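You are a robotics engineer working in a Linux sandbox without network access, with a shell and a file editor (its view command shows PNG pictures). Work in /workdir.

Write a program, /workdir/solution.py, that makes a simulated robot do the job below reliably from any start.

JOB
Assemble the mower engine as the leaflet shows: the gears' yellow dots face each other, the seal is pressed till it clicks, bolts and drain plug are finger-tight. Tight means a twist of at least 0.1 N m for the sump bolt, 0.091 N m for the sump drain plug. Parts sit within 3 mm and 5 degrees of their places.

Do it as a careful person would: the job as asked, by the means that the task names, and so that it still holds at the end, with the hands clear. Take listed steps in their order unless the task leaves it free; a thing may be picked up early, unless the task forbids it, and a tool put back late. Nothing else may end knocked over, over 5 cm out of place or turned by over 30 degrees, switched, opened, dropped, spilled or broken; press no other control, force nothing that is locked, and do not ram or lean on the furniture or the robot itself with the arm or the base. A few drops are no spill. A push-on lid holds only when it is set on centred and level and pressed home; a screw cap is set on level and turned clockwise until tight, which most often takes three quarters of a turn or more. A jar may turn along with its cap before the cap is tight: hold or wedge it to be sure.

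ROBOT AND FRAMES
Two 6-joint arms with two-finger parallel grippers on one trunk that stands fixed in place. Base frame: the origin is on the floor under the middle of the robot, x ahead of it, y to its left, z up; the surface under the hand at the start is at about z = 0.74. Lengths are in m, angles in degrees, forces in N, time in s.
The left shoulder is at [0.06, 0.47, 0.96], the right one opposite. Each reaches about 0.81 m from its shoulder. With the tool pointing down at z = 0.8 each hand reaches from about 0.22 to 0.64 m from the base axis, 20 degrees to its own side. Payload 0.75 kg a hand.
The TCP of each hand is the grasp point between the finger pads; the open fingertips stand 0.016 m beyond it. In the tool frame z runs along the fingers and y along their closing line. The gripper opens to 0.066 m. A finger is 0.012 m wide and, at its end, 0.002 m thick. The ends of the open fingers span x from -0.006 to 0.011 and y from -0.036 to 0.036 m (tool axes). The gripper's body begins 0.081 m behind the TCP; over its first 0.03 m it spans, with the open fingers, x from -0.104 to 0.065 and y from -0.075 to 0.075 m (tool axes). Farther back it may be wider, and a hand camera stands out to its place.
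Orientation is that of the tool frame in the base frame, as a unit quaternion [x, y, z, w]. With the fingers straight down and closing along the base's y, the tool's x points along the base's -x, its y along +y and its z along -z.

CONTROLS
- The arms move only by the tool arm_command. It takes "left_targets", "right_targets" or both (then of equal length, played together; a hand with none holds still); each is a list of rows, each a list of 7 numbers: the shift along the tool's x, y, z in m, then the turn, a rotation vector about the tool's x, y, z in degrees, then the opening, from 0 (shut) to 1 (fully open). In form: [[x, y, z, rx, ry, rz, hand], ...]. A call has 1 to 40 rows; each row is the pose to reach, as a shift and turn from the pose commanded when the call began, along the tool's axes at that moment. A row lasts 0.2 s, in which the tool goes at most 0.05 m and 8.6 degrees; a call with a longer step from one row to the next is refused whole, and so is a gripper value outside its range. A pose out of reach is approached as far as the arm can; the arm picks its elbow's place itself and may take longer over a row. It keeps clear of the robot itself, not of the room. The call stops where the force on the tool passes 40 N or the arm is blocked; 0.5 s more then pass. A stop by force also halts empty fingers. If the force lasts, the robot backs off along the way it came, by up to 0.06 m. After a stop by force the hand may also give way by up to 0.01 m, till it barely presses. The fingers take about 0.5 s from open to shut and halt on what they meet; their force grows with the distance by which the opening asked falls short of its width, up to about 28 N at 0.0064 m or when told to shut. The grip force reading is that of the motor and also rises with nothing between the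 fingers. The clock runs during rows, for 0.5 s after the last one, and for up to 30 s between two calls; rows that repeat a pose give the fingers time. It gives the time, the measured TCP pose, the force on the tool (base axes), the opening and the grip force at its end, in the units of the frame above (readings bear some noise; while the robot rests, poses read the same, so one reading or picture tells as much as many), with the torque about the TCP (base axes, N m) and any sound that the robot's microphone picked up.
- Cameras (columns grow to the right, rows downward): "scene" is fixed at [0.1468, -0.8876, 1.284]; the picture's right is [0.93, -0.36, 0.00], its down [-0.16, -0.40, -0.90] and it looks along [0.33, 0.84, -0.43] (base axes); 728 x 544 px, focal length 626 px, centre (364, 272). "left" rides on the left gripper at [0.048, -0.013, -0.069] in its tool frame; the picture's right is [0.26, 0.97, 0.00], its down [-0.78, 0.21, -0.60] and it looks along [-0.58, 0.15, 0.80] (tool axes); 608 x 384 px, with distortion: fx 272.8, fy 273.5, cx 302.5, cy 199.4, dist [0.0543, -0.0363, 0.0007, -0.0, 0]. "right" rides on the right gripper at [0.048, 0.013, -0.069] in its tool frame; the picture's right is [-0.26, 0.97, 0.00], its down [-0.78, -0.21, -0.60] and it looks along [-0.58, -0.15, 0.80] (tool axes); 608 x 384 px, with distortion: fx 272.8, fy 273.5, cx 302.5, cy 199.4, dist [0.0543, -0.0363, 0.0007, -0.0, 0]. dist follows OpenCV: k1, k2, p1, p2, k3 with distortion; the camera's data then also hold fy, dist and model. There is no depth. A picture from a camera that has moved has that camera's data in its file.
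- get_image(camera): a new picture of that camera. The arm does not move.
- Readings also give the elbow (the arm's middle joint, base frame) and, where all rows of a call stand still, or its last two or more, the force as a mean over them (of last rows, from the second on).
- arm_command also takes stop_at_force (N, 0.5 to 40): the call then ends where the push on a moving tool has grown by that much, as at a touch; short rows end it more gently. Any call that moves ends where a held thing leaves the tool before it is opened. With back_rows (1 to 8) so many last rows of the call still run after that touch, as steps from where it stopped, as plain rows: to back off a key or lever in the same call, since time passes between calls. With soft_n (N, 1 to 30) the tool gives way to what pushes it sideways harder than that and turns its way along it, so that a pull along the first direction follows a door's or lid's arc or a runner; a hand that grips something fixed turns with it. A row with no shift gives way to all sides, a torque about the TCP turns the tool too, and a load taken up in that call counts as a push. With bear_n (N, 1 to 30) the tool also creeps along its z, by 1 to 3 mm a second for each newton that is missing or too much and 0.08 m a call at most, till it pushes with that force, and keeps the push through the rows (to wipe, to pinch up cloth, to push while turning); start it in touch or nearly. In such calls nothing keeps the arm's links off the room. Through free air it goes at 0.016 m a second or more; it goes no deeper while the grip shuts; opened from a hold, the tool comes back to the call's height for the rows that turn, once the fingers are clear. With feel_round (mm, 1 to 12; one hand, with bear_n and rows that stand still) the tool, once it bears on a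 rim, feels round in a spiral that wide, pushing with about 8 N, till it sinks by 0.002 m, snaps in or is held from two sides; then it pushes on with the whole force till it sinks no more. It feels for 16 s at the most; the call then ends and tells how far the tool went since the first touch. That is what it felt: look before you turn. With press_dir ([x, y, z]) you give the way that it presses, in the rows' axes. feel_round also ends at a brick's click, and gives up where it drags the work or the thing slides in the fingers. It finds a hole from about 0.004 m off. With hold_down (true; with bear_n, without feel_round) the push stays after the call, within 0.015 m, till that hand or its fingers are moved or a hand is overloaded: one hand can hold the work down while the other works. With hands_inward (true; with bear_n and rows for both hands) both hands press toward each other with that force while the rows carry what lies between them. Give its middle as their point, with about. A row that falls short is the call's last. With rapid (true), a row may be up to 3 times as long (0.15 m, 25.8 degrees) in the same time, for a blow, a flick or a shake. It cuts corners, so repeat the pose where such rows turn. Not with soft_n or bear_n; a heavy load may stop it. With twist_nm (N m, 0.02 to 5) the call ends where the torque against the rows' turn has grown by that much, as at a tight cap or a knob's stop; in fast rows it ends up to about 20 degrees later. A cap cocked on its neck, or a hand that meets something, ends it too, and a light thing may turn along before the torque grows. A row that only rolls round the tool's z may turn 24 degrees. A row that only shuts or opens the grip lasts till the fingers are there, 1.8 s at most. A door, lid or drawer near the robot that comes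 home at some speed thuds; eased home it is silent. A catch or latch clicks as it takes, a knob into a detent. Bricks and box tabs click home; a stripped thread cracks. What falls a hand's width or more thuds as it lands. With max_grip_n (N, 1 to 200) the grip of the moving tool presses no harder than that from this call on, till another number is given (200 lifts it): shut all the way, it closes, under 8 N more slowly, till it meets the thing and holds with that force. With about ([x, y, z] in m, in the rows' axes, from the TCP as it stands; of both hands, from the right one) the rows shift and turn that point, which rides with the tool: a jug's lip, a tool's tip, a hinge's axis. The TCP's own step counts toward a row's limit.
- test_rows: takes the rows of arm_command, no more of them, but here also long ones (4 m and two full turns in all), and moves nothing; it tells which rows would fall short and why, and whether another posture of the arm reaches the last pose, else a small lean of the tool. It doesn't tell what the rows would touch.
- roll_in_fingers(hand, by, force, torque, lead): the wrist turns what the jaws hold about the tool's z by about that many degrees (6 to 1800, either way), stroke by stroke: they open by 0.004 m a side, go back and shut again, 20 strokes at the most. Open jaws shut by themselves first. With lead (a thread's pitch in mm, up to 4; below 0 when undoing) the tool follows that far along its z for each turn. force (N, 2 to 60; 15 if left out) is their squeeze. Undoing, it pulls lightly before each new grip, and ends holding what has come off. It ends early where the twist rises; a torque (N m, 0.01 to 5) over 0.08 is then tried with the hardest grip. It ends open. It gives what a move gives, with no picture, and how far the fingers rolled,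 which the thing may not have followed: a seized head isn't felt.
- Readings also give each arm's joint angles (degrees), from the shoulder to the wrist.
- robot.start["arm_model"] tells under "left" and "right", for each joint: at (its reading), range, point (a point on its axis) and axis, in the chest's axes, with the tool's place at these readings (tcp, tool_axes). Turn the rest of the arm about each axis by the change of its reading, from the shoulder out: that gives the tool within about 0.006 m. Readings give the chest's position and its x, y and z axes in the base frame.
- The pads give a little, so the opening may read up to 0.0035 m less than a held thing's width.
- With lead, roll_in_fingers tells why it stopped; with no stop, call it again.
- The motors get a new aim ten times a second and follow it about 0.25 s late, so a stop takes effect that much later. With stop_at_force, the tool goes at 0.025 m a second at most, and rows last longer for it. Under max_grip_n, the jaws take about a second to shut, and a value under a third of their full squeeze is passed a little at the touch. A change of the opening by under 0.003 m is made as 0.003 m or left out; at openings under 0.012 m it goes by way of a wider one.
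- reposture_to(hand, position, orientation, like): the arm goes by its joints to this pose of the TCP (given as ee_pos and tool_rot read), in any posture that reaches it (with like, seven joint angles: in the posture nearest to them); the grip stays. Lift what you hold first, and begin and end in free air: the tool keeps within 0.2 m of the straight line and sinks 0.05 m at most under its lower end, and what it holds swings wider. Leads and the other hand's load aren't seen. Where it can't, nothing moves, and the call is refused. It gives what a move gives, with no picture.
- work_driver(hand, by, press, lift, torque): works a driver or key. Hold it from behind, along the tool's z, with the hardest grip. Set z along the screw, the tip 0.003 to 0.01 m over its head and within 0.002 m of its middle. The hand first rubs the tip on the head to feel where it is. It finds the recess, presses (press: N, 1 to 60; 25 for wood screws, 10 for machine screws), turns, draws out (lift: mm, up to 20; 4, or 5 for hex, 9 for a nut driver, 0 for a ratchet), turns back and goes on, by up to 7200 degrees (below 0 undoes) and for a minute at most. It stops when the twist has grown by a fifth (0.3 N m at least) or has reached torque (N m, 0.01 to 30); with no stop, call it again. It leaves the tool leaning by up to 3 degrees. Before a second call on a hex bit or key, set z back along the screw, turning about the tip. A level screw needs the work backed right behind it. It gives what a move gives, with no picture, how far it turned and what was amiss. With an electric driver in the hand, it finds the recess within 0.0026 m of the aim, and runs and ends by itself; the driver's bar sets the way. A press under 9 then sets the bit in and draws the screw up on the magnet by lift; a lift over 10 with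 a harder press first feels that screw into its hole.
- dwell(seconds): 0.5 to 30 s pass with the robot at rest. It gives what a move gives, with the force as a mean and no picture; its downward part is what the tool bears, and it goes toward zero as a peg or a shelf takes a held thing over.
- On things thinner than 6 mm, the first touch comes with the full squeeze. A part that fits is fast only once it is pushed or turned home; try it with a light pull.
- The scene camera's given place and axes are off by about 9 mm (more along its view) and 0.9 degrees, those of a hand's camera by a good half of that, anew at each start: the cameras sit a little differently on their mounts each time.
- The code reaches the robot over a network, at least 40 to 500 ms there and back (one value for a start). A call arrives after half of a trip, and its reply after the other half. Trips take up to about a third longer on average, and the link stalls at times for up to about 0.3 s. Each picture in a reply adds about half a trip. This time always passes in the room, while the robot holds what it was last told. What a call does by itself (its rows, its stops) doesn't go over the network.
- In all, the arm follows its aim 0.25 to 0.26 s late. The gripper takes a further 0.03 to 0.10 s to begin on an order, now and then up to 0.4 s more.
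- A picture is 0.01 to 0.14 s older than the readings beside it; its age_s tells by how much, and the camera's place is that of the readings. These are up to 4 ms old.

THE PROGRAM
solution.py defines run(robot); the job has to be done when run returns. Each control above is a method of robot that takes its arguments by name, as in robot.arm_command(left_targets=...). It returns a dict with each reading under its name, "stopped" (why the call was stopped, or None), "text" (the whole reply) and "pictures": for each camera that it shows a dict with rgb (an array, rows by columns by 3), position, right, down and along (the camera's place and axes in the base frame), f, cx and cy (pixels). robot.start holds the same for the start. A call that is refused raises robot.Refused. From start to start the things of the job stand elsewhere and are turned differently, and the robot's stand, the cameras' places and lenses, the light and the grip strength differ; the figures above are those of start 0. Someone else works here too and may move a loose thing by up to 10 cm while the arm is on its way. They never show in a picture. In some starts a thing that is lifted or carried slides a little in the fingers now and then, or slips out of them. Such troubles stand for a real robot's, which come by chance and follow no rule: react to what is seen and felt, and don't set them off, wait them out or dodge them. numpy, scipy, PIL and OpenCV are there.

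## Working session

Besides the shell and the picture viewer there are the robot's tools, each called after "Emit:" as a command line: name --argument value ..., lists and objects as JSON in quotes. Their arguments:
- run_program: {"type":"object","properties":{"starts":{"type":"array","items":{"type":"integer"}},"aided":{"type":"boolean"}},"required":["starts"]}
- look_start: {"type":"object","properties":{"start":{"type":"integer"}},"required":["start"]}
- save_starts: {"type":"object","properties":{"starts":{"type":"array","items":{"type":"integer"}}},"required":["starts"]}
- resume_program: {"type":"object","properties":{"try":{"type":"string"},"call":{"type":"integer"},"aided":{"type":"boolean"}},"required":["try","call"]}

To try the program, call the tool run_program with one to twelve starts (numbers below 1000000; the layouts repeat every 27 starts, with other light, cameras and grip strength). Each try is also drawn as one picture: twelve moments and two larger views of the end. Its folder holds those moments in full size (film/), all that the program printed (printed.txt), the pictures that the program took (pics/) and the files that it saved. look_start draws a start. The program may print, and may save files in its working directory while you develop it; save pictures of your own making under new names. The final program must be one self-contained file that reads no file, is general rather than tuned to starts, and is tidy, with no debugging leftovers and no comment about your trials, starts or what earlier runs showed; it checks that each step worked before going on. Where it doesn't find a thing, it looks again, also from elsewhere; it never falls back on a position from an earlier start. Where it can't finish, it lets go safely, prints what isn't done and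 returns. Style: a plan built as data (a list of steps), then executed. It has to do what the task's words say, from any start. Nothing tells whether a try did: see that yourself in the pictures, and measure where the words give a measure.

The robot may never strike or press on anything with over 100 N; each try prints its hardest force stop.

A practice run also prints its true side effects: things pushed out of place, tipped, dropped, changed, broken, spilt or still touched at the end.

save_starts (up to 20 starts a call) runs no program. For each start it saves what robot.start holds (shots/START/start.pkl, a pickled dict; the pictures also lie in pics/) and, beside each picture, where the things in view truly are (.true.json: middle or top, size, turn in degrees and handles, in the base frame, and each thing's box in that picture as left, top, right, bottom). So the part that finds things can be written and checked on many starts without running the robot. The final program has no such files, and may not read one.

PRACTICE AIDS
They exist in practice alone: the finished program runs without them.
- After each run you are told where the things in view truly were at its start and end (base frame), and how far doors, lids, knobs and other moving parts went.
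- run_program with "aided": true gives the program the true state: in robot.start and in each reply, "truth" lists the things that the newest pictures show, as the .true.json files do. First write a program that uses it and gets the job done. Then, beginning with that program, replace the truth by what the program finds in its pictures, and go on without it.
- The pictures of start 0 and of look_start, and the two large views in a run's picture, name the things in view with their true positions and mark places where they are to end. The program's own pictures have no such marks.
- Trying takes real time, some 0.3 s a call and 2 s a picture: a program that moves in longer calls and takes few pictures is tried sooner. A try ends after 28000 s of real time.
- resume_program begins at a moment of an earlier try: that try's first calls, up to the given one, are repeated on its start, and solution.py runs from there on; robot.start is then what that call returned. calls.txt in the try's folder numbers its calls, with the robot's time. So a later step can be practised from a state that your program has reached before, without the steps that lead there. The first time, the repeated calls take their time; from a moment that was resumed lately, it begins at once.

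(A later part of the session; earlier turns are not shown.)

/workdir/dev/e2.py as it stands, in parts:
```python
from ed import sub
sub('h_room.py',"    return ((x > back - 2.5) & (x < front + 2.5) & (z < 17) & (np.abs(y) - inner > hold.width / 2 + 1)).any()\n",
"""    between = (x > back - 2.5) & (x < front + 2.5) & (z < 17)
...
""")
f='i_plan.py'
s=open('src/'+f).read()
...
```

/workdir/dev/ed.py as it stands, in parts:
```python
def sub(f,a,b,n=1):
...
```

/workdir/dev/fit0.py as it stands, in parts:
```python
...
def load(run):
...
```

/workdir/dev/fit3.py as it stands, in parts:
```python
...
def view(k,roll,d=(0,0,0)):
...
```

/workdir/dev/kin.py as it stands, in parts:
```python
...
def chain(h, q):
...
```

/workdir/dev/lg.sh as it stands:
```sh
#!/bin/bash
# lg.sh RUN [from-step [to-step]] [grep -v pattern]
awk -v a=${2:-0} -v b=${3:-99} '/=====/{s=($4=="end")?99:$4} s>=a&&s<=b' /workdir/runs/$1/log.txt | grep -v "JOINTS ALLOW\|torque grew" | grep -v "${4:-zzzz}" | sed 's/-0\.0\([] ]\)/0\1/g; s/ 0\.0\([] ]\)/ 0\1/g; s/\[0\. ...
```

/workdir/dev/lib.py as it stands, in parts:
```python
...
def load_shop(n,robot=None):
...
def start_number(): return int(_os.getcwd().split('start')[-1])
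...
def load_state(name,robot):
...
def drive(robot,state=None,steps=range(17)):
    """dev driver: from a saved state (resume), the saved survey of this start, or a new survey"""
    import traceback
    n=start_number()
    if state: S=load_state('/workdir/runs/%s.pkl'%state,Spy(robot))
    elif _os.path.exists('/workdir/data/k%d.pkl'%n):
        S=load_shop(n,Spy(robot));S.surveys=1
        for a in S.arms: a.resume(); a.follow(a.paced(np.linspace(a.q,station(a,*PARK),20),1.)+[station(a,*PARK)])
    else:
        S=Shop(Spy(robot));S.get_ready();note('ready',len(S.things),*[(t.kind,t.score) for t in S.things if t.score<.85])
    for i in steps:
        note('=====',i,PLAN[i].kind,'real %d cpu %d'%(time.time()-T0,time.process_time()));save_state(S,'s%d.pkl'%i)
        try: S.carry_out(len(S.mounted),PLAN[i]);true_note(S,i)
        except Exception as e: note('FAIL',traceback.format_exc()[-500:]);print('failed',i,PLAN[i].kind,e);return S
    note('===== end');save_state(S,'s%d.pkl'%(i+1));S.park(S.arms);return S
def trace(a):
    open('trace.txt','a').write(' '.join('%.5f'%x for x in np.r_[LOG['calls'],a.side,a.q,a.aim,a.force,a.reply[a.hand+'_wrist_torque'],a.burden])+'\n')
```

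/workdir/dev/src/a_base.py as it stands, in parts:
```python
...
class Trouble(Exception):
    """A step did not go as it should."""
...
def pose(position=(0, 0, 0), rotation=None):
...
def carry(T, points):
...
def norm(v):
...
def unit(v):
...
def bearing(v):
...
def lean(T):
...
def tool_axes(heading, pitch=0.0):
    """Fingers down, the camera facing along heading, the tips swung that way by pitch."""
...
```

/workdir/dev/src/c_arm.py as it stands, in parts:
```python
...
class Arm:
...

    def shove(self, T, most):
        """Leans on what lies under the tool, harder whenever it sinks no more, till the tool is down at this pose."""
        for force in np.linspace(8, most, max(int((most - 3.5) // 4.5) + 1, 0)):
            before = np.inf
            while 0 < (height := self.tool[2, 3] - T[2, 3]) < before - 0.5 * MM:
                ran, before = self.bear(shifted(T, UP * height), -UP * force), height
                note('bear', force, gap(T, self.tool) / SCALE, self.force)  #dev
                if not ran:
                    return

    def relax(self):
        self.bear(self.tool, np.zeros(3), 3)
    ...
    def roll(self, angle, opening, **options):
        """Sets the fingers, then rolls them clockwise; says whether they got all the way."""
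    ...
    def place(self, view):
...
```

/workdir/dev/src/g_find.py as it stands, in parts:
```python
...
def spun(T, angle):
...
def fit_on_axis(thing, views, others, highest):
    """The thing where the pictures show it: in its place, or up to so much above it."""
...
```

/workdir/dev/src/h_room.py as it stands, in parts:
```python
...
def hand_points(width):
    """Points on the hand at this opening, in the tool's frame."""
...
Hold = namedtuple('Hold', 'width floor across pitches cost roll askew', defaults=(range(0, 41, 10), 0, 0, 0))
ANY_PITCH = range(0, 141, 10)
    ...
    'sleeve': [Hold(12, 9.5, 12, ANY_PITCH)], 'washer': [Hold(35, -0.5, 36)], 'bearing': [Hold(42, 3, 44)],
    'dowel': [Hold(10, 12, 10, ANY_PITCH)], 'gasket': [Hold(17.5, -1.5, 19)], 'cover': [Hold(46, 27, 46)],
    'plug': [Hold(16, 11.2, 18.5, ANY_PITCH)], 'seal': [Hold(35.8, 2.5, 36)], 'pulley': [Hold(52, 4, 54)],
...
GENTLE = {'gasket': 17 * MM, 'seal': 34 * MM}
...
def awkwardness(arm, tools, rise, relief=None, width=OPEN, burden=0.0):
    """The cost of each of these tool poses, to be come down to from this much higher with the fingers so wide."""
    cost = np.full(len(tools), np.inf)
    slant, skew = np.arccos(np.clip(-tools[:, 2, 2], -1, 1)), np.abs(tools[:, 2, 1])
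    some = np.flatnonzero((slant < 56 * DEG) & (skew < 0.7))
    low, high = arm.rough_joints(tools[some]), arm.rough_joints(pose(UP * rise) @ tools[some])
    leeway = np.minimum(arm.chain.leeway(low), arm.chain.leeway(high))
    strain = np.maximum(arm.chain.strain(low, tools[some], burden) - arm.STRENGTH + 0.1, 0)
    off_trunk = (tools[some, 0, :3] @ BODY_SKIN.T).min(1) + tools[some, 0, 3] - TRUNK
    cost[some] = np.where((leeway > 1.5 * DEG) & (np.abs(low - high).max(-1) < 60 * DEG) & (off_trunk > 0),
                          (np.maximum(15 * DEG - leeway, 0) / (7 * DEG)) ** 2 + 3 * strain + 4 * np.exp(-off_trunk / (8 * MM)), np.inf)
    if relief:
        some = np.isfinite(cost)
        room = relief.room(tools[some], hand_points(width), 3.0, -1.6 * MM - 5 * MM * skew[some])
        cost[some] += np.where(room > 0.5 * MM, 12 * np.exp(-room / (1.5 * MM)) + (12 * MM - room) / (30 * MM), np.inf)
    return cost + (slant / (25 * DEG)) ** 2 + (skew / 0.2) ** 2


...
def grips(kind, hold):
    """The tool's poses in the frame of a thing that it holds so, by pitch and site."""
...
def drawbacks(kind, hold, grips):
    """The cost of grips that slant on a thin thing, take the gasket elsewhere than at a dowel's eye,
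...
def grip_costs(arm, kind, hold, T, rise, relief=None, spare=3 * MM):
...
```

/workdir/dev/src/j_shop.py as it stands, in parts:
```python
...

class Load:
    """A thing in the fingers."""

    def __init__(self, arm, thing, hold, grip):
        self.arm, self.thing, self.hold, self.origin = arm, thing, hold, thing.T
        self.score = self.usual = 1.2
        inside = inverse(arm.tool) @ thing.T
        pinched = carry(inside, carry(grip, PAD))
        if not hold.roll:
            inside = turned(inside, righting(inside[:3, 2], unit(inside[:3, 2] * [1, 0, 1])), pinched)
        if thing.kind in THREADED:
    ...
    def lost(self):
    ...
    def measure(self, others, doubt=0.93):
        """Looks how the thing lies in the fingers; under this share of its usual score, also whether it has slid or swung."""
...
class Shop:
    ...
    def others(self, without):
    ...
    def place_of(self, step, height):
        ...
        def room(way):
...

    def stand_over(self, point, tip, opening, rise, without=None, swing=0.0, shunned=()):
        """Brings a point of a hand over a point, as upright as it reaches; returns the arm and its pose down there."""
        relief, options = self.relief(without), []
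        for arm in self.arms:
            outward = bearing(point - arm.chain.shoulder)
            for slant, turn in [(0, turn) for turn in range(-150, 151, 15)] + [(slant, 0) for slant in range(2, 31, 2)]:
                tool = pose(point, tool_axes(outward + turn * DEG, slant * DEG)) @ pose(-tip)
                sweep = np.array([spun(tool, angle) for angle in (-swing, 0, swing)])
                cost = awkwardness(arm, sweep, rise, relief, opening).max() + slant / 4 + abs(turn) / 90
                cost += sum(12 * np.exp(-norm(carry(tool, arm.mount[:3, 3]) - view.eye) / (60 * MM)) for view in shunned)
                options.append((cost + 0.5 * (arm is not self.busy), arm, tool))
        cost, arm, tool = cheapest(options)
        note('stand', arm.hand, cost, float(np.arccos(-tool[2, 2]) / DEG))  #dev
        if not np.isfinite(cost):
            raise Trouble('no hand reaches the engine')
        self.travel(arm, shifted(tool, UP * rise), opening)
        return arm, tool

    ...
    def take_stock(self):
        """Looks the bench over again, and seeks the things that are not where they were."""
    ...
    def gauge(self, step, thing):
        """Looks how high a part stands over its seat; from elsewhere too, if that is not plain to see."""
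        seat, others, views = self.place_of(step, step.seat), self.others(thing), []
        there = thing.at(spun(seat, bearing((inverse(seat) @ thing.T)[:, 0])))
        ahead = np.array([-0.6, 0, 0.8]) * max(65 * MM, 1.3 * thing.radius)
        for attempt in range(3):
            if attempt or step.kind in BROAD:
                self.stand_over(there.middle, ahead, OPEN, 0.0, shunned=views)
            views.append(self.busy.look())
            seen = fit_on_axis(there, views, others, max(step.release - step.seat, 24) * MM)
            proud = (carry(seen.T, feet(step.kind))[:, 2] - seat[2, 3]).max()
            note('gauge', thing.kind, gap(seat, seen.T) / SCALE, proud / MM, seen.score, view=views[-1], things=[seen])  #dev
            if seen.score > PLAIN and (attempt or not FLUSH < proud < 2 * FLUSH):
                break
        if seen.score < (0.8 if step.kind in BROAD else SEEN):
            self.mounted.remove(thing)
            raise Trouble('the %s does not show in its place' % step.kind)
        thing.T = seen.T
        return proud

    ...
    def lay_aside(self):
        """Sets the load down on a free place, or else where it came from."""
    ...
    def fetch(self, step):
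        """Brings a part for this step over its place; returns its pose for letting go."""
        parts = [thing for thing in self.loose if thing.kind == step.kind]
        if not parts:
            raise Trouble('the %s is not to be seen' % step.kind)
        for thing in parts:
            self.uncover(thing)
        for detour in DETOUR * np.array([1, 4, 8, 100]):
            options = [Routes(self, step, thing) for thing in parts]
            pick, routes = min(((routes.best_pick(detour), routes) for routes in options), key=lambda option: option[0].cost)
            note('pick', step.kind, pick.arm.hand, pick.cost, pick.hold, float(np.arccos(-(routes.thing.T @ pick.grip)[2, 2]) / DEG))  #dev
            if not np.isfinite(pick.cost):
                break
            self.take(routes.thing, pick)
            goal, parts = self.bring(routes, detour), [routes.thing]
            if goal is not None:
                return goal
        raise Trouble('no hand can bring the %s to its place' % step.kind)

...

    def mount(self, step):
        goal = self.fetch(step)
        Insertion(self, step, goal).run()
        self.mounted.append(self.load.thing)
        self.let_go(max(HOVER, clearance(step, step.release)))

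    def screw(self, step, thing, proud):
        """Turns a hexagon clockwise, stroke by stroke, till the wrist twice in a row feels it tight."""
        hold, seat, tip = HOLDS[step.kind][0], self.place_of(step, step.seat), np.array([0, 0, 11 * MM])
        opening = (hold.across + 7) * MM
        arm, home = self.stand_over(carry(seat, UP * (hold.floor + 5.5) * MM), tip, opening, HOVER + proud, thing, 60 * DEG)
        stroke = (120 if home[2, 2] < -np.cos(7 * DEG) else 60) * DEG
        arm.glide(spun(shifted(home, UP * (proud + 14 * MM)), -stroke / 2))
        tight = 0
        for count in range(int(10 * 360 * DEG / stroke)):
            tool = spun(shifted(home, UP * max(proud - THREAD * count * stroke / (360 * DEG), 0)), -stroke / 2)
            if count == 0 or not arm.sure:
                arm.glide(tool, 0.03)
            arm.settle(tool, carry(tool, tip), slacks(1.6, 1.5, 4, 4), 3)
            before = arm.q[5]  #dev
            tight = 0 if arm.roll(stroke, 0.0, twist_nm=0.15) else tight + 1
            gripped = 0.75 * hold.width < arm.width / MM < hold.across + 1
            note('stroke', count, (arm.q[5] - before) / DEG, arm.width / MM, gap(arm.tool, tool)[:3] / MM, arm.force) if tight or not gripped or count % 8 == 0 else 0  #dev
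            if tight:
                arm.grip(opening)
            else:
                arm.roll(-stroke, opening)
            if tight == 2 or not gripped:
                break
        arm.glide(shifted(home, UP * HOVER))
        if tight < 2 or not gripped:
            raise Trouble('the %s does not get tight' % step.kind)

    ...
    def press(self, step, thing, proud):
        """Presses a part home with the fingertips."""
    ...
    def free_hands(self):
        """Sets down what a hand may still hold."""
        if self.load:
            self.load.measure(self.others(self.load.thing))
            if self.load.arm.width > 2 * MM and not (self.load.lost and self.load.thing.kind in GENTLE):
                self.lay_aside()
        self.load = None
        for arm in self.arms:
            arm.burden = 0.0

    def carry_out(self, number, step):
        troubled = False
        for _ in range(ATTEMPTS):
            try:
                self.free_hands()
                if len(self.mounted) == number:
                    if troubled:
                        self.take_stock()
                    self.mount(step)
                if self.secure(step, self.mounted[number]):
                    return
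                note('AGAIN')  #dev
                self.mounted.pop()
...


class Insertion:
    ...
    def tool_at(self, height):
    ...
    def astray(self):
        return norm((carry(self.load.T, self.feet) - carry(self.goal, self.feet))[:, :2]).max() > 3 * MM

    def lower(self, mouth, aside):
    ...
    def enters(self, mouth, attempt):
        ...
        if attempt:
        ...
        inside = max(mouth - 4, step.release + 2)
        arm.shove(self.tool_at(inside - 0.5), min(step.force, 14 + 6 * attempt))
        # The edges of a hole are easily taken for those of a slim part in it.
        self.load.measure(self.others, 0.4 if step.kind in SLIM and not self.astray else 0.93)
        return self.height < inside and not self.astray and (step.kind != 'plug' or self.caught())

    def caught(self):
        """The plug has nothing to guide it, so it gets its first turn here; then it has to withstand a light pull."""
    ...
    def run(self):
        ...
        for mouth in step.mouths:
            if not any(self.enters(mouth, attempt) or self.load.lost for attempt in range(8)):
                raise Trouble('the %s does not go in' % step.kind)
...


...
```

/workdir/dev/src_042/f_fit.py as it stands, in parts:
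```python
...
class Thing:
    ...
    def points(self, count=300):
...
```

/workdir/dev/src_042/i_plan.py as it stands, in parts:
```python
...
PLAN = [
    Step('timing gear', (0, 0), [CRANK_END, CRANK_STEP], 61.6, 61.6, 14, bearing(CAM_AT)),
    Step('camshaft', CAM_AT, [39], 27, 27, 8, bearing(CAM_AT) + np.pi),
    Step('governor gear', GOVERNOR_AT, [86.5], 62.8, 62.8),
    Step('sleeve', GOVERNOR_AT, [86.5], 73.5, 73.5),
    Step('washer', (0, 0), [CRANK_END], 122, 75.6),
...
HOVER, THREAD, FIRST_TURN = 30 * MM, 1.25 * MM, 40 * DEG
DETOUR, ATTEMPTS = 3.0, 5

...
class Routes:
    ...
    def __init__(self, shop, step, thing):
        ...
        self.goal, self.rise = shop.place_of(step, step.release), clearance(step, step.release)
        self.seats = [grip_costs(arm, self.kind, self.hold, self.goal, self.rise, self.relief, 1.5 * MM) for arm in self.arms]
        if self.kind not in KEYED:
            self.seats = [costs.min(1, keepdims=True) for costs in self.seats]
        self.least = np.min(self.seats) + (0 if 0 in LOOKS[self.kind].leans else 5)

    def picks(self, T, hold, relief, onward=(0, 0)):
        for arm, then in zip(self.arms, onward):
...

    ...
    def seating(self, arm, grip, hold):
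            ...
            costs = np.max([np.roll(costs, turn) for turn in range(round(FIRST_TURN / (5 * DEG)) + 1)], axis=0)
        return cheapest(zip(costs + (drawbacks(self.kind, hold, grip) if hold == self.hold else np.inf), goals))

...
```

```bash
cd /workdir/dev; cat t_why2.py; cat > t_stand.py <<'X'
from lib import *
S=load_state('/workdir/runs/053_start34/s11.pkl',None)
st=PLAN[11];hold=HOLDS['bolt'][0];seat=S.place_of(st,st.seat);tip=np.array([0,0,11*MM]);point=carry(seat,UP*(hold.floor+5.5)*MM)
relief=S.relief();print(point, S.place_of(PLAN[0],0)[:3,3], bearing(S.place_of(PLAN[9],0)[:,0])/DEG)
for arm in S.arms:
    outward=bearing(point-arm.chain.shoulder);print(arm.hand,norm((point-arm.chain.shoulder)[:2]))
    for slant in (0,6,12,18,24,30):
        row=[]
        for turn in (-60,-30,0,30,60):
            tool=pose(point,tool_axes(outward,slant*DEG))@pose(-tip);tool=spun(tool,turn*DEG)[None]
            row.append('%5.1f/%5.1f'%(awkwardness(arm,tool,HOVER+8*MM,None,20*MM)[0],relief.room(tool,hand_points(20*MM),3,0)[0]/MM))
        print(slant,*row)
X
OMP_NUM_THREADS=1 python t_stand.py; W=130 ./lg.sh 053_start34 10 11 'bear\|measure' | tail -32
```

```text
"""t_why2.py N:kind:x:y ... the least colliding grip, drawn"""
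from lib import *
from cal_runs import mosaic
ims=[]
for a in sys.argv[1:]:
    n,kind,x,y=a.split(':');S=load_shop(int(n));th=min((t for t in S.things if t.kind.startswith(kind)),key=lambda t:norm(t.middle[:2]-[float(x),float(y)]));kind=th.kind
    for st in PLAN[:[s.kind for s in PLAN].index(kind)]:
        c=[t for t in S.loose if t.kind==st.kind][0];c.T=S.place_of(st,st.seat);S.mounted.append(c)
    rel=S.relief(th);best=[]
    for arm in S.arms:
        for h in HOLDS[kind]:
            G=grips(kind,h).reshape(-1,4,4)
            if not len(G): continue
            T=th.T@G;c=awkwardness(arm,T,HOVER,None,0,0);pts=hand_points(h.across*MM+6*MM)
            for i in np.flatnonzero(np.isfinite(c)):
                P=carry(T[i],pts);d=np.maximum(rel.maps[rel.cells(P)][:,1],BENCH-2*MM)-P[:,2];best.append((d.max(),len(best),P,d,arm.hand,h,T[i]))
    d0,_,P,d,hand,h,T=min(best);print(a,hand,fmt(h),'depth %.0f'%(d0/MM),'at',(carry(inverse(T),P[d.argmax()])/MM).round(),'slant %.0f'%(np.arccos(-T[2,2])/DEG))
    c0=th.middle[:2]-[.26,.2];H=rel.maps[...,0];i0=((c0-rel.CORNER)/MM).astype(int);im=cv2.applyColorMap(np.uint8(np.clip((H[i0[0]:i0[0]+380,i0[1]:i0[1]+400]-BENCH)/MM*2.2,0,255)),cv2.COLORMAP_BONE)[::-1,::-1].copy()
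    px=lambda p:(int(399-(p[1]-c0[1])/MM),int(379-(p[0]-c0[0])/MM))
    for p in th.points(600): cv2.circle(im,px(p),0,(255,255,0))
    for p,e in zip(P,d): cv2.circle(im,px(p),1 if e>0 else 0,(255,0,0) if e>0 else (0,200,0),-1)
    cv2.putText(im,a,(3,12),0,.45,(255,255,0));ims.append(im)
mont(ims,'/workdir/v/a.png',3)
[ 0.5  -0.01  0.85] [0.44 0.08 0.74] 0.707343290765414
left 0.6524453436694903
0   inf/ 10.2   inf/ 10.2   inf/ 10.2   inf/ 10.2   inf/ 10.2
6   inf/  5.4   inf/  5.8   inf/  7.3   inf/  5.8   inf/  5.4
12   inf/  0.9   inf/  1.5   inf/  4.6   inf/  1.5   inf/  0.9
18   4.2/  0.0   3.0/  0.0   2.4/  2.1   3.0/  0.0   4.2/  0.0
24   4.0/  0.0   2.0/  0.0   0.9/  0.0   2.0/  0.0   4.0/  0.0
30   6.1/  0.0   3.0/  0.0   1.4/  0.0   3.0/  0.0   6.1/  0.0
right 0.6412623529059371
0   inf/ 10.2   inf/ 10.2   inf/ 10.2   inf/ 10.2   inf/ 10.2
6   inf/  6.4   inf/  5.8   inf/  7.3   inf/  7.2   inf/  5.8
12   inf/  2.6   inf/  1.5   inf/  4.6   inf/  3.0   inf/  1.3
18   2.3/  0.0   1.1/  0.0   0.5/  2.1   1.1/  1.3   2.3/  0.0
24   4.0/  0.0   2.0/  0.0   0.9/  0.0   2.0/  0.0   4.0/  0.0
30   6.1/  0.0   3.0/  0.0   1.4/  0.0   3.0/  0.0   6.1/  0.0
919 pick bolt right 5.88 H(40.3,0,0) 43.02
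922 recognise bolt [-0.3 -0.7 0 0.4 2.2 -0.5] 1.07 #107
928 at grip [0 0.2 0.2 0.4 0.1 0.1]
929 recognise bolt [0.1 0 0.0 0.7 3.5 -0.4] 1.14 #108
930 shut 13.30 32.80 [0.6 0 -0.3 15.5 0.3 18.3]
932 slid? 0.90 1.10 [0.9 0.1 0.1 -0.4 -0.2 0]
938 over mouth [-0.5 0 -2.2 -0.3 -0.2 0.2]
939 dipped -9.20 [0.6 1.5 0 0.3 -0.9 0.3] [-5.7 -3.4 0.1]
941 seated -0.12 [-0.7 0.1 0 0.0 0 0.1] [1.3 0.9 1.0]
945 gauge bolt [-0.1 0.4 7.0 0 0 175.4] 6.99 0.94 #112
945 stand left inf 0.00
945 TROUBLE no hand reaches the engine
946 gauge bolt [-0.2 0 6.9 0 0 175.3] 6.90 0.94 #113
946 stand left inf 0.00
946 TROUBLE no hand reaches the engine
947 gauge bolt [-0.2 -0.1 6.7 0 0 175.4] 6.68 0.92 #114
947 stand left inf 0.00
947 TROUBLE no hand reaches the engine
948 gauge bolt [0.1 -0.1 7.5 -0.1 0 175.1] 7.52 0.89 #115
948 stand left inf 0.00
948 TROUBLE no hand reaches the engine
949 gauge bolt [-0.1 0.4 6.8 0 0 175.4] 6.82 0.93 #116
949 stand left inf 0.00
949 TROUBLE no hand reaches the engine
949 FAIL Traceback (most recent call last):
File "/workdir/dev/lib.py", line 117, in drive
try: S.carry_out(len(S.mounted),PLAN[i]);true_note(S,i)
~~~~~~~~~~~^^^^^^^^^^^^^^^^^^^^^^^^
File "/workdir/dev/src/j_shop.py", line 488, in carry_out
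raise Trouble('the %s could not be fitted' % step.kind)
lib.Trouble: the bolt could not be fitted
```

```bash
cd /workdir/dev; cp -r src src_054; cat > /tmp/e1.py <<'X'
from ed import sub
sub('j_shop.py', '''    def stand_over(self, point, tip, opening, rise, without=None, swing=0.0, shunned=()):
        """Brings a point of a hand over a point, as upright as it reaches; returns the arm and its pose down there."""
        relief, options = self.relief(without), []
        for arm in self.arms:
            outward = bearing(point - arm.chain.shoulder)
            for slant, turn in [(0, turn) for turn in range(-150, 151, 15)] + [(slant, 0) for slant in range(2, 31, 2)]:
                tool = pose(point, tool_axes(outward + turn * DEG, slant * DEG)) @ pose(-tip)
                sweep = np.array([spun(tool, angle) for angle in (-swing, 0, swing)])
                cost = awkwardness(arm, sweep, rise, relief, opening).max() + slant / 4 + abs(turn) / 90
                cost += sum(12 * np.exp(-norm(carry(tool, arm.mount[:3, 3]) - view.eye) / (60 * MM)) for view in shunned)
                options.append((cost + 0.5 * (arm is not self.busy), arm, tool))
''', '''    def stand_over(self, point, tip, opening, rise, without=None, rolling=False, shunned=()):
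        """Brings a point of a hand over a point, as upright as it reaches; returns the arm and its pose down there."""
        relief, options = self.relief(without), []
        stances = [(0, turn) for turn in range(-150, 151, 15)] + list(itertools.product(range(2, 33, 2), (0, -15, 15, -30, 30)))
        for arm, (slant, turn) in itertools.product(self.arms, np.array(stances) * DEG):
            axes = tool_axes(bearing(point - arm.chain.shoulder) + turn, slant)
            # Slanting fingers dip as they roll.
            tool = pose(point + UP * rolling * np.sin(slant) * 10 * MM, axes) @ pose(-tip)
            sweep = np.array([spun(tool, side * stroke_for(tool) / 2) for side in ((-1, 0, 1) if rolling else (0,))])
            cost = awkwardness(arm, sweep, rise, relief, opening).max() + slant / (4 * DEG) + abs(turn) / (90 * DEG)
            cost += sum(12 * np.exp(-norm(carry(tool, arm.mount[:3, 3]) - view.eye) / (60 * MM)) for view in shunned)
            options.append((cost + 0.5 * (arm is not self.busy), arm, tool))
''')
sub('j_shop.py', '''class Load:
    """A thing in the fingers."""
''', '''def stroke_for(tool):
    """How far the fingers can roll a hexagon in one go."""
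    return (120 if tool[2, 2] < -np.cos(7 * DEG) else 60) * DEG


class Load:
    """A thing in the fingers."""
''')
sub('j_shop.py', '''HOVER + proud, thing, 60 * DEG)
        stroke = (120 if home[2, 2] < -np.cos(7 * DEG) else 60) * DEG
''', '''HOVER + proud, thing, True)
        stroke = stroke_for(home)
''')
X
python /tmp/e1.py; cat ed.py; cat > t_stand.py <<'X'
"""t_stand.py N.. : stances for screw / press / gauge"""
from lib import *
import lib
class Done(Exception): pass
out=[]
def note(*a,**k):
    if a[0]=='stand': out.append('%s%.0f/%.0f'%(a[1][0],a[3],a[2]))
lib.note=note
def stop(*a,**k): raise Done
for n in map(int,sys.argv[1:]):
    S=load_shop(n);S.travel=stop;out.clear()
    for st in PLAN:
        c=[t for t in S.loose if t.kind==st.kind]
        th=c[0] if c else Thing(st.kind,pose())
        if not c: S.things.append(th)
        th.T=S.place_of(st,st.seat);S.mounted.append(th);k=len(out)
        for f in ([lambda:S.screw(st,th,8*MM)] if st.finish=='screw' else [lambda:S.press(st,th,3*MM)] if st.kind in PRESSING else [])+[lambda:S.stand_over(th.middle,np.array([-0.6,0,0.8])*max(65*MM,1.3*th.radius),OPEN,0.0)]:
            try: f()
            except (Done,Trouble): pass
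        new=out[k:];del out[k:]
        if any('inf' in x or float(x.split('/')[1])>5.5 for x in new): out.append(st.kind[:4]+':'+','.join(new))
    print(n,'L%d'%(n%27),*out,flush=True)
X
ls ../data/k*.pkl | tr -d '\n' | sed 's/\.\.\/data\/k/ /g; s/\.pkl//g'; echo; (OMP_NUM_THREADS=1 python t_stand.py 0 1 2 3 4 5 6 7 8 9 37 11 12 > /tmp/a1.txt 2>&1 &  OMP_NUM_THREADS=1 python t_stand.py 40 14 42 43 44 45 19 47 48 49 50 51 52 > /tmp/a2.txt 2>&1; wait); cat /tmp/a1.txt /tmp/a2.txt
```

```text
def sub(f,a,b,n=1):
    f='/workdir/dev/src/'+f if '/' not in f else f
    s=open(f).read();assert s.count(a)>=1,(f,a);open(f,'w').write(s.replace(a,b,n))
 0 1 11 12 14 19 2 28 29 3 30 31 32 33 34 35 37 4 40 42 43 44 45 47 48 49 5 50 51 52 6 7 8 9
0 L0 bolt:l0/inf,r6/2
1 L1
2 L2 wash:r6/6,r0/1 dowe:r16/6,l6/2 bolt:l0/inf,r6/4 pull:r8/6,r0/1
3 L3
4 L4
5 L5 wash:r6/6,l0/1 bolt:l0/inf,l2/1 pull:r8/6,r0/1
6 L6
7 L7 bolt:l0/inf,r6/2
8 L8
9 L9
37 L10 bolt:l0/inf,r6/2
11 L11
12 L12 wash:r8/7,r0/1 bolt:l0/inf,l4/2 pull:r10/7,r0/1
40 L13 bolt:l10/11,l2/1
14 L14
42 L15 bolt:l10/8,l0/1
43 L16
44 L17 bolt:l0/inf,r6/2
45 L18 bolt:l0/inf,r6/2
19 L19 bolt:l0/inf,l8/3
47 L20
48 L21 bolt:l0/inf,r6/2
49 L22 wash:r6/6,l0/1 bolt:l0/inf,l2/1 pull:r8/6,r0/1
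50 L23
51 L24
52 L25Traceback (most recent call last):
  File "/tmp/e1.py", line 1, in <module>
    from ed import sub
ModuleNotFoundError: No module named 'ed'
```

```bash
cd /workdir/dev; PYTHONPATH=. python /tmp/e1.py;  (OMP_NUM_THREADS=1 python t_stand.py 0 2 5 7 37 12 > /tmp/a1.txt 2>&1 &  OMP_NUM_THREADS=1 python t_stand.py 40 42 44 45 19 48 49 > /tmp/a2.txt 2>&1; wait); cat /tmp/a1.txt /tmp/a2.txt
```

```text
0 L0 bolt:r18/6,r6/2
2 L2 wash:r6/6,r0/1 dowe:r16/6,l6/2 bolt:r22/8,r8/3 pull:r8/6,r0/1
5 L5 wash:r6/6,l0/1 pull:r12/6,r0/1
7 L7 bolt:r18/6,r6/2
37 L10 bolt:r18/7,r6/2
12 L12 wash:r8/7,r0/1 bolt:l16/6,l4/2 pull:r10/7,r0/1
40 L13
42 L15
44 L17 bolt:r20/7,r6/2
45 L18 bolt:r18/7,r6/2
19 L19 bolt:r20/7,l8/3
48 L21 bolt:r18/7,r6/2
49 L22 wash:r6/6,l0/1 pull:r8/6,r0/1
```

```bash
cd /workdir/dev; cat > /tmp/q.py <<'X'
from lib import *
for n in (0,1,2,3,4,5,6,7,8,9,37,11,12,40,14,42,43,44,45,19,47,48,49,50,51,52):
    K,b=pickle.load(open(f'/workdir/data/k{n}.pkl','rb'))
    f=lambda kind:' '.join('z%.0f/l%.0f'%((Thing(k,T).points()[:,2].min()-BENCH)/MM,lean(T)/DEG) for k,T,s in K if k==kind)
    print(n%27,len(K),'dowel',f('dowel'),'| sleeve',f('sleeve'),'| plug',f('plug'),'| cam',f('camshaft'),'| wash',f('washer'))
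X
PYTHONPATH=. python /tmp/q.py; cat t_dowel.py; python t_dowel.py dowel 053_start{28,29,30,32,34,35} 042_start{1,3,4,5,6,7,12} 2>&1 | cut -c1-170 | tail -40
```

```text
import glob,re,sys,numpy as np
from lib import *
for d in sorted(sum([glob.glob('/workdir/runs/%s_*'%r) for r in sys.argv[2:]],[])):
    if not glob.glob(d+'/log.txt') or not glob.glob(d+'/trace.txt'): continue
    D=np.loadtxt(d+'/trace.txt');kind=None
    for l in open(d+'/log.txt'):
        w=l.split()
        if len(w)<3 or not w[0].isdigit(): continue
        if w[2]=='=====': kind=w[4] if len(w)>4 else None
        if kind!=sys.argv[1]: continue
        if w[2]=='dipped':
            r=D[D[:,0]==int(w[0])][0];ch=Chain(int(r[1]),np.array([.06,-.47*r[1],.96]));T=ch.forward(r[2:8]);rad=unit((T[:3,3]-ch.shoulder)*[1,1,0])
            print('\n',d[-11:],w[0],'slant %2.0f'%(np.arccos(-T[2,2])/DEG),'close.rad %.2f'%abs(T[:3,1]@rad),'dip',w[3],end=' ')
        if w[2]=='bear':
            g=np.array(re.findall(r'\[(.*?)\]',l)[0].split(),float);print('%s:(%.0f,%.0f)'%(w[3][:-3],norm(g[:2]),g[2]),end=' ')
        if w[2] in('seated',): print('SEATED',w[3],end=' ')
        if w[2]=='slid?': print('SLID',end=' ')
        if w[2]=='touched': print('| touch',end=' ')
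        if w[2]=='TROUBLE': print('TROUBLE',end=' ')Traceback (most recent call last):
  File "/tmp/q.py", line 1, in <module>
    from lib import *
  File "/workdir/dev/lib.py", line 4, in <module>
    exec(compile(open(_f).read(), _f, 'exec'))
    ~~~~^^^^^^^^^^^^^^^^^^^^^^^^^^^^^^^^^^^^^^
  File "/workdir/dev/src/a_base.py", line 15, in <module>
    import cv2
ModuleNotFoundError: No module named 'cv2'
```

```bash
cd /workdir/dev; python - < /tmp/q.py; python t_dowel.py dowel 053 042 2>&1 | cut -c1-150 | tail -52
```

```text
0 22 dowel z0/l0 z0/l0 | sleeve z0/l0 | plug z0/l0 | cam z2/l0 | wash z0/l0
1 22 dowel z-0/l0 z0/l0 | sleeve z-0/l0 | plug z-0/l0 | cam z6/l0 | wash z-0/l0
2 22 dowel z-0/l0 z0/l0 | sleeve z0/l0 | plug z0/l0 | cam z1/l0 | wash z0/l0
3 22 dowel z0/l0 z0/l0 | sleeve z-0/l0 | plug z0/l0 | cam z2/l0 | wash z0/l0
4 22 dowel z0/l0 z0/l0 | sleeve z0/l0 | plug z0/l0 | cam z2/l0 | wash z-0/l0
5 22 dowel z0/l0 z4/l1 | sleeve z0/l0 | plug z1/l105 | cam z1/l0 | wash z0/l0
6 22 dowel z0/l0 z0/l0 | sleeve z0/l0 | plug z0/l0 | cam z2/l0 | wash z0/l0
7 22 dowel z0/l0 z0/l0 | sleeve z0/l0 | plug z0/l0 | cam z2/l0 | wash z0/l0
8 22 dowel z0/l0 z0/l0 | sleeve z0/l0 | plug z0/l0 | cam z2/l0 | wash z-0/l0
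9 22 dowel z0/l0 z0/l0 | sleeve z0/l0 | plug z0/l0 | cam z2/l50 | wash z0/l0
10 22 dowel z-0/l0 z0/l0 | sleeve z0/l0 | plug z-0/l0 | cam z1/l0 | wash z-0/l0
11 22 dowel z0/l0 z0/l3 | sleeve z0/l0 | plug z0/l0 | cam z2/l0 | wash z11/l1
12 22 dowel z0/l0 z0/l0 | sleeve z0/l0 | plug z0/l0 | cam z2/l50 | wash z0/l0
13 22 dowel z-0/l0 z-0/l0 | sleeve z0/l0 | plug z0/l0 | cam z1/l0 | wash z0/l0
14 22 dowel z0/l0 z0/l0 | sleeve z0/l0 | plug z0/l0 | cam z7/l0 | wash z0/l0
15 22 dowel z0/l0 z0/l0 | sleeve z0/l0 | plug z-0/l0 | cam z1/l0 | wash z0/l0
16 22 dowel z-0/l0 z0/l0 | sleeve z0/l0 | plug z0/l0 | cam z7/l0 | wash z-0/l0
17 22 dowel z0/l0 z-0/l0 | sleeve z0/l0 | plug z0/l0 | cam z2/l0 | wash z-0/l0
18 22 dowel z0/l0 z0/l0 | sleeve z0/l0 | plug z0/l0 | cam z1/l0 | wash z-0/l0
19 22 dowel z-0/l0 z0/l0 | sleeve z0/l0 | plug z0/l0 | cam z1/l0 | wash z12/l1
20 22 dowel z0/l0 z0/l0 | sleeve z0/l0 | plug z0/l0 | cam z2/l0 | wash z0/l0
21 22 dowel z0/l0 z0/l0 | sleeve z0/l0 | plug z0/l0 | cam z2/l0 | wash z10/l7
22 22 dowel z0/l0 z0/l0 | sleeve z0/l0 | plug z0/l0 | cam z2/l0 | wash z0/l0
23 22 dowel z0/l0 z0/l0 | sleeve z0/l0 | plug z0/l0 | cam z7/l0 | wash z0/l0
24 22 dowel z-0/l0 z0/l0 | sleeve z-0/l0 | plug z0/l0 | cam z7/l0 | wash z11/l2
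25 22 dowel z0/l0 z0/l0 | sleeve z0/l0 | plug z0/l0 | cam z1/l0 | wash z0/l0

 /042_start1 24 slant  3 close.rad 0.62 dip -4.20 8:(1,-1) SEATED -0.21 | touch 8:(0,5) 11:(1,4) 15:(1,4) 18:(1,4) 22:(1,4) 26:(1,4) SLID 
 /042_start1 77 slant 20 close.rad 0.90 dip -0.19 8:(1,3) 8:(0,3) 11:(0,-1) 8:(1,1) 11:(1,-1) SEATED 0.16 | touch 8:(1,5) 11:(2,4) 11:(2,4) 15:(2,4) 1
 042_start12 168 slant 19 close.rad 0.49 dip 0.38 8:(0,5) 11:(1,5) 14:(1,4) 
 042_start12 186 slant 17 close.rad 0.51 dip -0.10 8:(1,4) 12:(1,4) 16:(0,3) 16:(1,2) 16:(1,-0) 8:(1,1) 11:(1,1) 15:(1,-1) SEATED 2.45 | touch 8:(3,9)
 042_start12 256 slant  3 close.rad 0.64 dip -3.03 8:(0,-1) 8:(0,0) 8:(1,-0) SEATED 1.23 | touch 8:(2,4) 8:(2,4) 8:(2,4) 11:(2,4) 15:(2,4) 18:(2,4) 22
 /042_start3 184 slant  2 close.rad 0.69 dip -2.95 8:(0,-1) 8:(0,2) 11:(1,0) 11:(1,0) 15:(1,-2) SEATED 0.16 | touch 8:(1,5) 11:(2,4) 11:(2,4) 15:(2,4)
 /042_start3 239 slant  2 close.rad 0.50 dip 0.24 8:(1,4) 8:(0,4) 11:(0,3) 14:(4,-5) SLID TROUBLE 
 /042_start3 352 slant 10 close.rad 0.85 dip -2.80 8:(0,-5) SEATED -0.53 | touch 8:(1,5) 8:(1,5) 11:(1,3) 11:(1,3) 15:(2,3) 18:(2,3) 22:(1,3) 26:(1,3)
 /042_start4 27 slant  3 close.rad 0.89 dip -0.61 8:(1,2) 8:(1,1) 8:(1,1) 11:(1,-0) 8:(1,2) 11:(1,2) 15:(1,-1) SEATED 1.18 | touch 8:(1,5) 11:(2,5) 15
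 /042_start4 85 slant  2 close.rad 0.52 dip -4.08 8:(1,-2) SEATED 1.25 | touch 8:(1,5) 8:(1,5) 11:(1,4) 11:(1,4) 15:(1,4) 18:(1,3) 22:(1,3) 26:(1,3) 
 /042_start5 160 slant 22 close.rad 0.47 dip 0.92 8:(1,5) 11:(2,4) 11:(3,3) 11:(3,2) 11:(5,-1) SLID TROUBLE 
 /042_start5 271 slant  2 close.rad 0.71 dip -3.10 8:(0,-1) 8:(0,0) 11:(0,-0) SEATED 1.30 | touch 8:(1,6) 11:(1,5) 11:(1,5) 15:(1,5) 18:(1,4) 18:(1,4)
 /042_start5 320 slant  1 close.rad 0.92 dip -1.82 8:(2,0) 8:(2,0) 11:(2,-2) SEATED 1.33 | touch 8:(1,6) 11:(1,5) 11:(2,5) 15:(1,4) 15:(1,4) 18:(1,4) 
 /042_start6 43 slant  3 close.rad 0.91 dip -2.67 8:(1,1) 11:(1,-0) SLID SEATED 1.95 | touch 8:(1,7) 8:(1,6) 8:(0,5) 8:(1,5) 8:(1,5) 11:(2,4) 15:(2,4)
 /042_start6 97 slant 34 close.rad 0.99 dip -1.26 8:(1,-2) SLID 
 /042_start6 106 slant 59 close.rad 0.99 dip -3.08 8:(2,-0) 8:(5,-2) SEATED 2.11 TROUBLE TROUBLE TROUBLE SLID SLID TROUBLE TROUBLE 
 /042_start7 47 slant  3 close.rad 0.79 dip -1.14 8:(1,1) 8:(1,-1) 8:(0,-1) SEATED 0.86 | touch 8:(1,5) 11:(1,4) 11:(1,4) 15:(1,4) 18:(1,4) 22:(1,4) 2
 /042_start7 91 slant 13 close.rad 0.68 dip -0.70 8:(1,2) 8:(1,2) 11:(1,-0) 8:(1,1) 11:(1,1) 15:(0,-1) SEATED 0.32 | touch 8:(1,5) 8:(1,5) 11:(1,5) 15
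 053_start28 382 slant  3 close.rad 0.62 dip -3.42 8:(1,-0) 8:(1,-0) SEATED 0.96 | touch 8:(2,6) 11:(2,5) 11:(3,5) 15:(3,4) 15:(2,4) 18:(2,4) 22:(2,4)
 053_start28 433 slant 29 close.rad 0.90 dip 1.68 8:(9,0) 8:(9,0) 11:(8,-0) SLID 
 053_start28 448 slant 26 close.rad 0.91 dip 2.25 8:(5,2) 8:(6,1) 8:(6,1) 12:(7,-3) SLID SEATED -5.14 TROUBLE TROUBLE TROUBLE TROUBLE TROUBLE SLID SLI
 053_start29 376 slant 16 close.rad 0.35 dip -0.98 8:(1,3) 11:(0,1) 11:(0,0) 14:(0,-2) 8:(1,0) 11:(1,-1) SEATED 0.32 | touch 8:(1,4) 11:(1,4) 15:(1,4)
 053_start29 426 slant 30 close.rad 0.96 dip -3.80 8:(1,-1) SEATED 1.49 | touch 8:(1,6) 8:(1,6) 11:(2,6) 11:(2,5) 11:(2,5) 15:(2,4) 15:(2,4) 18:(1,4) 
 053_start34 442 slant  0 close.rad 0.68 dip 0.63 8:(1,5) 11:(1,5) 14:(0,4) 
 053_start34 460 slant  3 close.rad 0.68 dip -0.55 8:(1,2) 8:(1,2) 12:(1,-1) 8:(1,1) 11:(1,-0) SEATED 1.48 | touch 8:(1,6) 11:(1,5) 15:(1,5) 18:(1,4) 
 053_start34 514 slant 13 close.rad 0.85 dip -1.49 8:(0,3) 11:(0,0) 11:(0,-0) 8:(1,0) 8:(1,0) 11:(1,-1) SEATED 0.98 | touch 8:(1,7) 8:(1,6) 8:(2,6) 11
```

```bash
cd /workdir/dev; python - <<'X'
from ed import sub
# A
sub('c_arm.py', '''    def shove(self, T, most):
        """Leans on what lies under the tool, harder whenever it sinks no more, till the tool is down at this pose."""
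        for force in np.linspace(8, most, max(int((most - 3.5) // 4.5) + 1, 0)):
''', '''    def shove(self, T, most, stray=np.inf):
        """Leans on what lies under the tool, harder whenever it sinks no more, till the tool is down at this pose or strays."""
        for force in range(2, most + 1, 3):
''')
sub('c_arm.py', '''                if not ran:
                    return

    def relax''', '''                if not ran or norm(gap(T, self.tool)[:2]) > stray:
                    return

    def relax''')
sub('j_shop.py', '''        return norm((carry(self.load.T, self.feet) - carry(self.goal, self.feet))[:, :2]).max() > 3 * MM
''', '''        return norm((carry(self.load.T, self.feet) - carry(self.goal, self.feet))[:, :2]).max()
''')
sub('j_shop.py', '''        arm.shove(self.tool_at(inside - 0.5), min(step.force, 14 + 6 * attempt))
        # The edges of a hole are easily taken for those of a slim part in it.
        self.load.measure(self.others, 0.4 if step.kind in SLIM and not self.astray else 0.93)
        return self.height < inside and not self.astray and (step.kind != 'plug' or self.caught())
''', '''        if step.kind != 'dowel':
            arm.shove(self.tool_at(inside - 0.5), step.force)
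        elif self.height < mouth + 0.2 * (attempt - 1):
            # Pushed against the rim, it would keel over in the fingers.
            arm.shove(self.tool_at(inside - 0.5), step.force, 2.5 * MM)
        # The edges of a hole are easily taken for those of a slim part in it.
        self.load.measure(self.others, 0.4 if step.kind in SLIM and self.astray < 3 * MM else 0.93)
        return self.height < inside and self.astray < (3 if step.kind in SLIM else 6) * MM and (step.kind != 'plug' or self.caught())
''')
sub('j_shop.py', "for attempt in range(8)):", "for attempt in range(10)):")
sub('h_room.py', "'dowel': [Hold(10, 12, 10, ANY_PITCH)]", "'dowel': [Hold(10, 9.5, 10, ANY_PITCH), Hold(10, 12, 10, ANY_PITCH, 1)]")
sub('h_room.py', '''    return cost + (slant / (25 * DEG)) ** 2 + (skew / 0.2) ** 2
''', '''    # The wrist is softest against a slant across the arm.
    sideways = np.cross(unit((tools[:, :3, 3] - arm.chain.shoulder) * [1, 1, 0]), tools[:, :3, 2])[:, 2]
    return cost + (slant / (25 * DEG)) ** 2 + (skew / 0.2) ** 2 + (sideways / 0.4) ** 2
''')
sub('i_plan.py', '''        self.seats = [grip_costs(arm, self.kind, self.hold, self.goal, self.rise, self.relief, 1.5 * MM) for arm in self.arms]
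''', '''        self.seats = [grip_costs(arm, self.kind, self.hold, self.goal, self.rise, self.relief, 1.5 * MM)
                      + self.keeling(grips(self.kind, self.hold)) for arm in self.arms]
''')
sub('i_plan.py', '''    def picks(self, T''', '''    def keeling(self, grips):
        """The cost of pushing a dowel home with slanting fingers."""
        return (np.arccos(np.clip(-grips[..., 2, 2], -1, 1)) / (15 * DEG)) ** 2 * (self.kind == 'dowel')

    def picks(self, T''')
sub('i_plan.py', "(drawbacks(self.kind, hold, grip) if hold", "(drawbacks(self.kind, hold, grip) + self.keeling(grip) if hold")
# B
sub('j_shop.py', '''            seen = fit_on_axis(there, views, others, max(step.release - step.seat, 24) * MM)
''', '''            highest = step.mouths[0] if attempt == 2 else step.release
            seen = fit_on_axis(there, views, others, max(highest - step.seat, 24) * MM)
''')
sub('j_shop.py', '''        """Sets down what a hand may still hold."""
        if self.load:
            self.load.measure(self.others(self.load.thing))
            if self.load.arm.width > 2 * MM and not (self.load.lost and self.load.thing.kind in GENTLE):
                self.lay_aside()
        self.load = None
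        for arm in self.arms:
            arm.burden = 0.0
''', '''        """Sets down what a hand may still hold; returns the load that it has lost."""
        if self.load:
            self.load.measure(self.others(self.load.thing))
            if self.load.arm.width > 2 * MM and not (self.load.lost and self.load.thing.kind in GENTLE):
                self.lay_aside()
        lost, self.load = self.load, None
        for arm in self.arms:
            arm.burden = 0.0
        return lost
''')
sub('j_shop.py', '''                self.free_hands()
                if len(self.mounted) == number:
                    if troubled:
                        self.take_stock()
                    self.mount(step)
''', '''                lost = self.free_hands()
                if lost and norm((lost.T - self.place_of(step, 0))[:2, 3]) < 15 * MM:
                    # It may have dropped into its place.
                    lost.thing.T = lost.T
                    self.mounted.append(lost.thing)
                if len(self.mounted) == number:
                    if troubled:
                        self.take_stock()
                    self.mount(step)
''')
sub('j_shop.py', '''    def mount(self, step):
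        goal''', '''    def mount(self, step):
        if all(thing.kind != step.kind for thing in self.loose):
            # What is nowhere on the bench may be in its place.
            self.things.append(Thing(step.kind, self.place_of(step, step.seat)))
            return self.mounted.append(self.things[-1])
        goal''')
sub('j_shop.py', '''        if not parts:
            raise Trouble('the %s is not to be seen' % step.kind)
''', '')
sub('i_plan.py', "DETOUR, ATTEMPTS = 3.0, 5", "DETOUR, ATTEMPTS = 3.0, 6")
# F
sub('/workdir/dev/lib.py', '''        except Exception as e: note('FAIL',traceback.format_exc()[-500:]);print('failed',i,PLAN[i].kind,e);return S
''', '''        except Exception as e:
            note('FAIL',e if isinstance(e,Trouble) else traceback.format_exc()[-700:]);print('failed',i,PLAN[i].kind,e);fails+=1
            if fails>2 or i==9: return S
            try: S.free_hands()
            except Trouble: return S
''')
sub('/workdir/dev/lib.py', "    n=start_number()\n    if state", "    n=start_number();fails=0\n    if state")
X
(OMP_NUM_THREADS=1 python t_grip.py 0 1 2 3 4 5 6 7 8 9 37 11 12 > /tmp/a1.txt 2>&1 &  OMP_NUM_THREADS=1 python t_grip.py 40 14 42 43 44 45 19 47 48 49 50 51 52 > /tmp/a2.txt 2>&1; wait); cat /tmp/a1.txt /tmp/a2.txt
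```

```text
0 timi r0/4>l10/1 cams r30/16>r20/6 wash r0/4>l10/1 dowe r0/4>l0/1 bolt r1/9>r41/6 bolt r8/12>l42/7 bolt FAIL(0.59,0.01) seal r0/3>l0/0 t21
1 cams r0/5>l10/2 gove r0/4>l0/1 bear r0/3>l0/0 bolt l36/13 bolt r31(19,0)/16>r33/7 bolt l17(19,-50)/21>l44/7 bolt r51/20 plug r20/3>l0/0 pull r0/3>l0/0 t33
2 timi l0/4>r10/1 dowe r30/9>r0/1 cove l40/13! bolt r33/8 bolt r34/8 bolt r10/11>l33/7 bolt r12/15>l31/7 t17
3 cams r20/8>r20/3 dowe r0/4>l0/1 bolt l44/8 bolt r33/8 bolt r35/9 bolt r34/10 t12
4 bolt r34/8 bolt r33/8 bolt r3/11>r42/7 bolt l6(19,0)/11>l44/6 t28
5 timi r20/5>r10/0 dowe r0/4>l0/1 cove l30/14>l20/4 bolt r43/8 bolt r33/9 bolt l40/7 bolt r2/11>r31/7 plug r55/13! t24
6 cams r30/10>r20/4 wash r0/3>l0/0 dowe r0/4>l0/1 dowe r30/8>r0/1 bolt r2/10>r42/6 bolt r3/11>l33/7 bolt r33/11 t19
7 cams r20/8! wash r0/5>l10/1 dowe r0/4>l0/1 bolt r42/8 bolt r19(19,0)/12>r43/7 bolt r34(19,0)/24>l33/7 bolt r40(19,0)/27>r33/7 seal r0/3>l0/0 pull r0/3>l0/0 t47
8 timi r0/3>l0/0 cams l40/13>l0/0 slee r0/4>l0/1 dowe r0/4>l0/1 bolt r5/10>l35/7 bolt l3(19,0)/12>l44/7 bolt l12(1,18)/16>l41/6 bolt r37(19,-35)/37>r43/7 plug r0/3>l0/0 pull r0/3>l0/0 t56
9 cams r1/8! wash r0/4>l0/1 dowe r0/5>l0/1 bolt r31/8 bolt r17/12>r44/7 bolt r8/11>l35/7 bolt l17(13,18)/21>l33/7 seal r0/3>l0/0 pull r0/3>l0/0 t24
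37 cams r30/14! wash r0/3>l0/0 bear FAIL(0.58,-0.03) dowe r0/4>l0/1 bolt r33/8 bolt r33/9 bolt r33/13 bolt r25(19,0)/17>r42/6 pull r0/3>l0/0 t16
11 cams l30/10>l0/0 gove r0/4>l10/1 slee r40/8! wash FAIL(0.44,-0.05) bolt r5/10>l34/7 bolt r33/8 bolt r5/10>l42/7 bolt r32/9 plug r20/5>l0/0 t15
12 cams r4/9>r10/2 dowe r0/4>l0/1 cove l30/8 bolt r43/8 bolt r33/8 bolt r44/9 bolt r34/9 t11
40 cams r30/12>l20/4 gove r0/5>l0/2 slee r0/4>l0/1 wash r0/3>l0/0 bear r40/9! bolt l44/9 bolt r3(19,0)/11>l41/6 bolt r14(19,0)/11>l42/6 bolt l2(19,0)/13>l41/6 seal r0/3>l0/0 pull r0/3>l0/0 t18
14 cams r10/5>l10/1 gove FAIL(0.61,0.12) bear r0/3>l0/0 dowe r0/4>l0/1 dowe r0/4>l0/1 bolt l33/8 bolt r4/9>r32/6 bolt l2/10>l41/7 bolt r29/14>r42/6 plug r0/3>l0/0 seal r30/7>l0/0 pull r0/3>l0/0 t27
42 cams r30/11>l20/2 gove r0/5>l0/2 wash r20/6>l0/0 bear r0/3>l0/0 dowe r0/4>l0/1 dowe r10/5>l0/1 bolt r12/12>r32/7 bolt r32(19,0)/15>r42/6 bolt r40/45>l36/9 bolt FAIL(0.64,0.08) plug r0/3>l0/0 seal FAIL(0.58,0.08) pull r0/3>l0/0 t23
43 cams r0/5>l20/2 dowe r0/4>l0/1 dowe r0/4>l0/1 bolt r3/10>l33/7 bolt l6/11>l43/7 bolt r17(19,0)/13>l40/6 bolt r22(19,0)/14>r42/6 seal r30/10>l0/0 pull r0/3>l0/0 t35
44 timi r0/3>l0/0 wash r0/3>l0/0 bear r0/3>l0/0 dowe r0/4>l0/1 cove FAIL(0.75,0.39) bolt r32/7 bolt r32/9 bolt l14(19,0)/12>l43/7 bolt FAIL(0.62,0.07) seal FAIL(0.60,0.00) pull r0/3>l0/0 t14
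45 timi r0/3>l0/0 wash r0/3>l0/0 dowe r20/6>l0/1 bolt r42/8 bolt r32/8 bolt r3/10>l33/7 bolt r40(19,0)/19>r41/6 seal r0/3>l0/0 pull r0/3>l0/0 t20
19 timi r10/4>l0/0 cams r40/11! wash r29/16! bear r0/3>l0/0 dowe r0/5>l0/1 bolt r35/8 bolt r45/9 bolt r4/10>l42/7 bolt r38(19,18)/38>l43/7 pull r0/3>l0/0 t22
47 cams r20/5>l0/0 wash r0/3>l0/0 bear r0/3>l0/0 dowe FAIL(0.57,0.21) bolt l33/9 bolt r32/8 bolt l2/9>l32/6 bolt l6/13>l33/7 t23
48 cams r40/12 wash r7/4>l0/0 bear r0/3>l0/0 bolt r32/8 bolt r11(19,0)/12>r42/6 bolt r28/15>l43/8 bolt r50(1,0)/37>r41/6 seal r0/3>l0/0 pull r0/3>l0/0 t24
49 dowe r0/4>l0/1 bolt l49/10 bolt r13/11>r43/7 bolt r2(19,-18)/12>r43/7 bolt r33(19,0)/26>r31/7 t43
50 cove l30/12>l20/4 bolt r43/7 bolt r9/11>r32/7 bolt r22(13,-18)/16>l42/7 bolt r20(19,0)/22>r32/7 t20
51 cams r20/5>l0/0 wash FAIL(0.39,0.06) bolt l32/8 bolt l34/8 bolt l32/9 bolt r34/10 plug r40/10>l0/0 pull l40/10! t12
52 gask l30/9! cove l40/26>l40/10 bolt r33/8 bolt r8/11>l43/6 bolt r4/11>r33/7 t14
```

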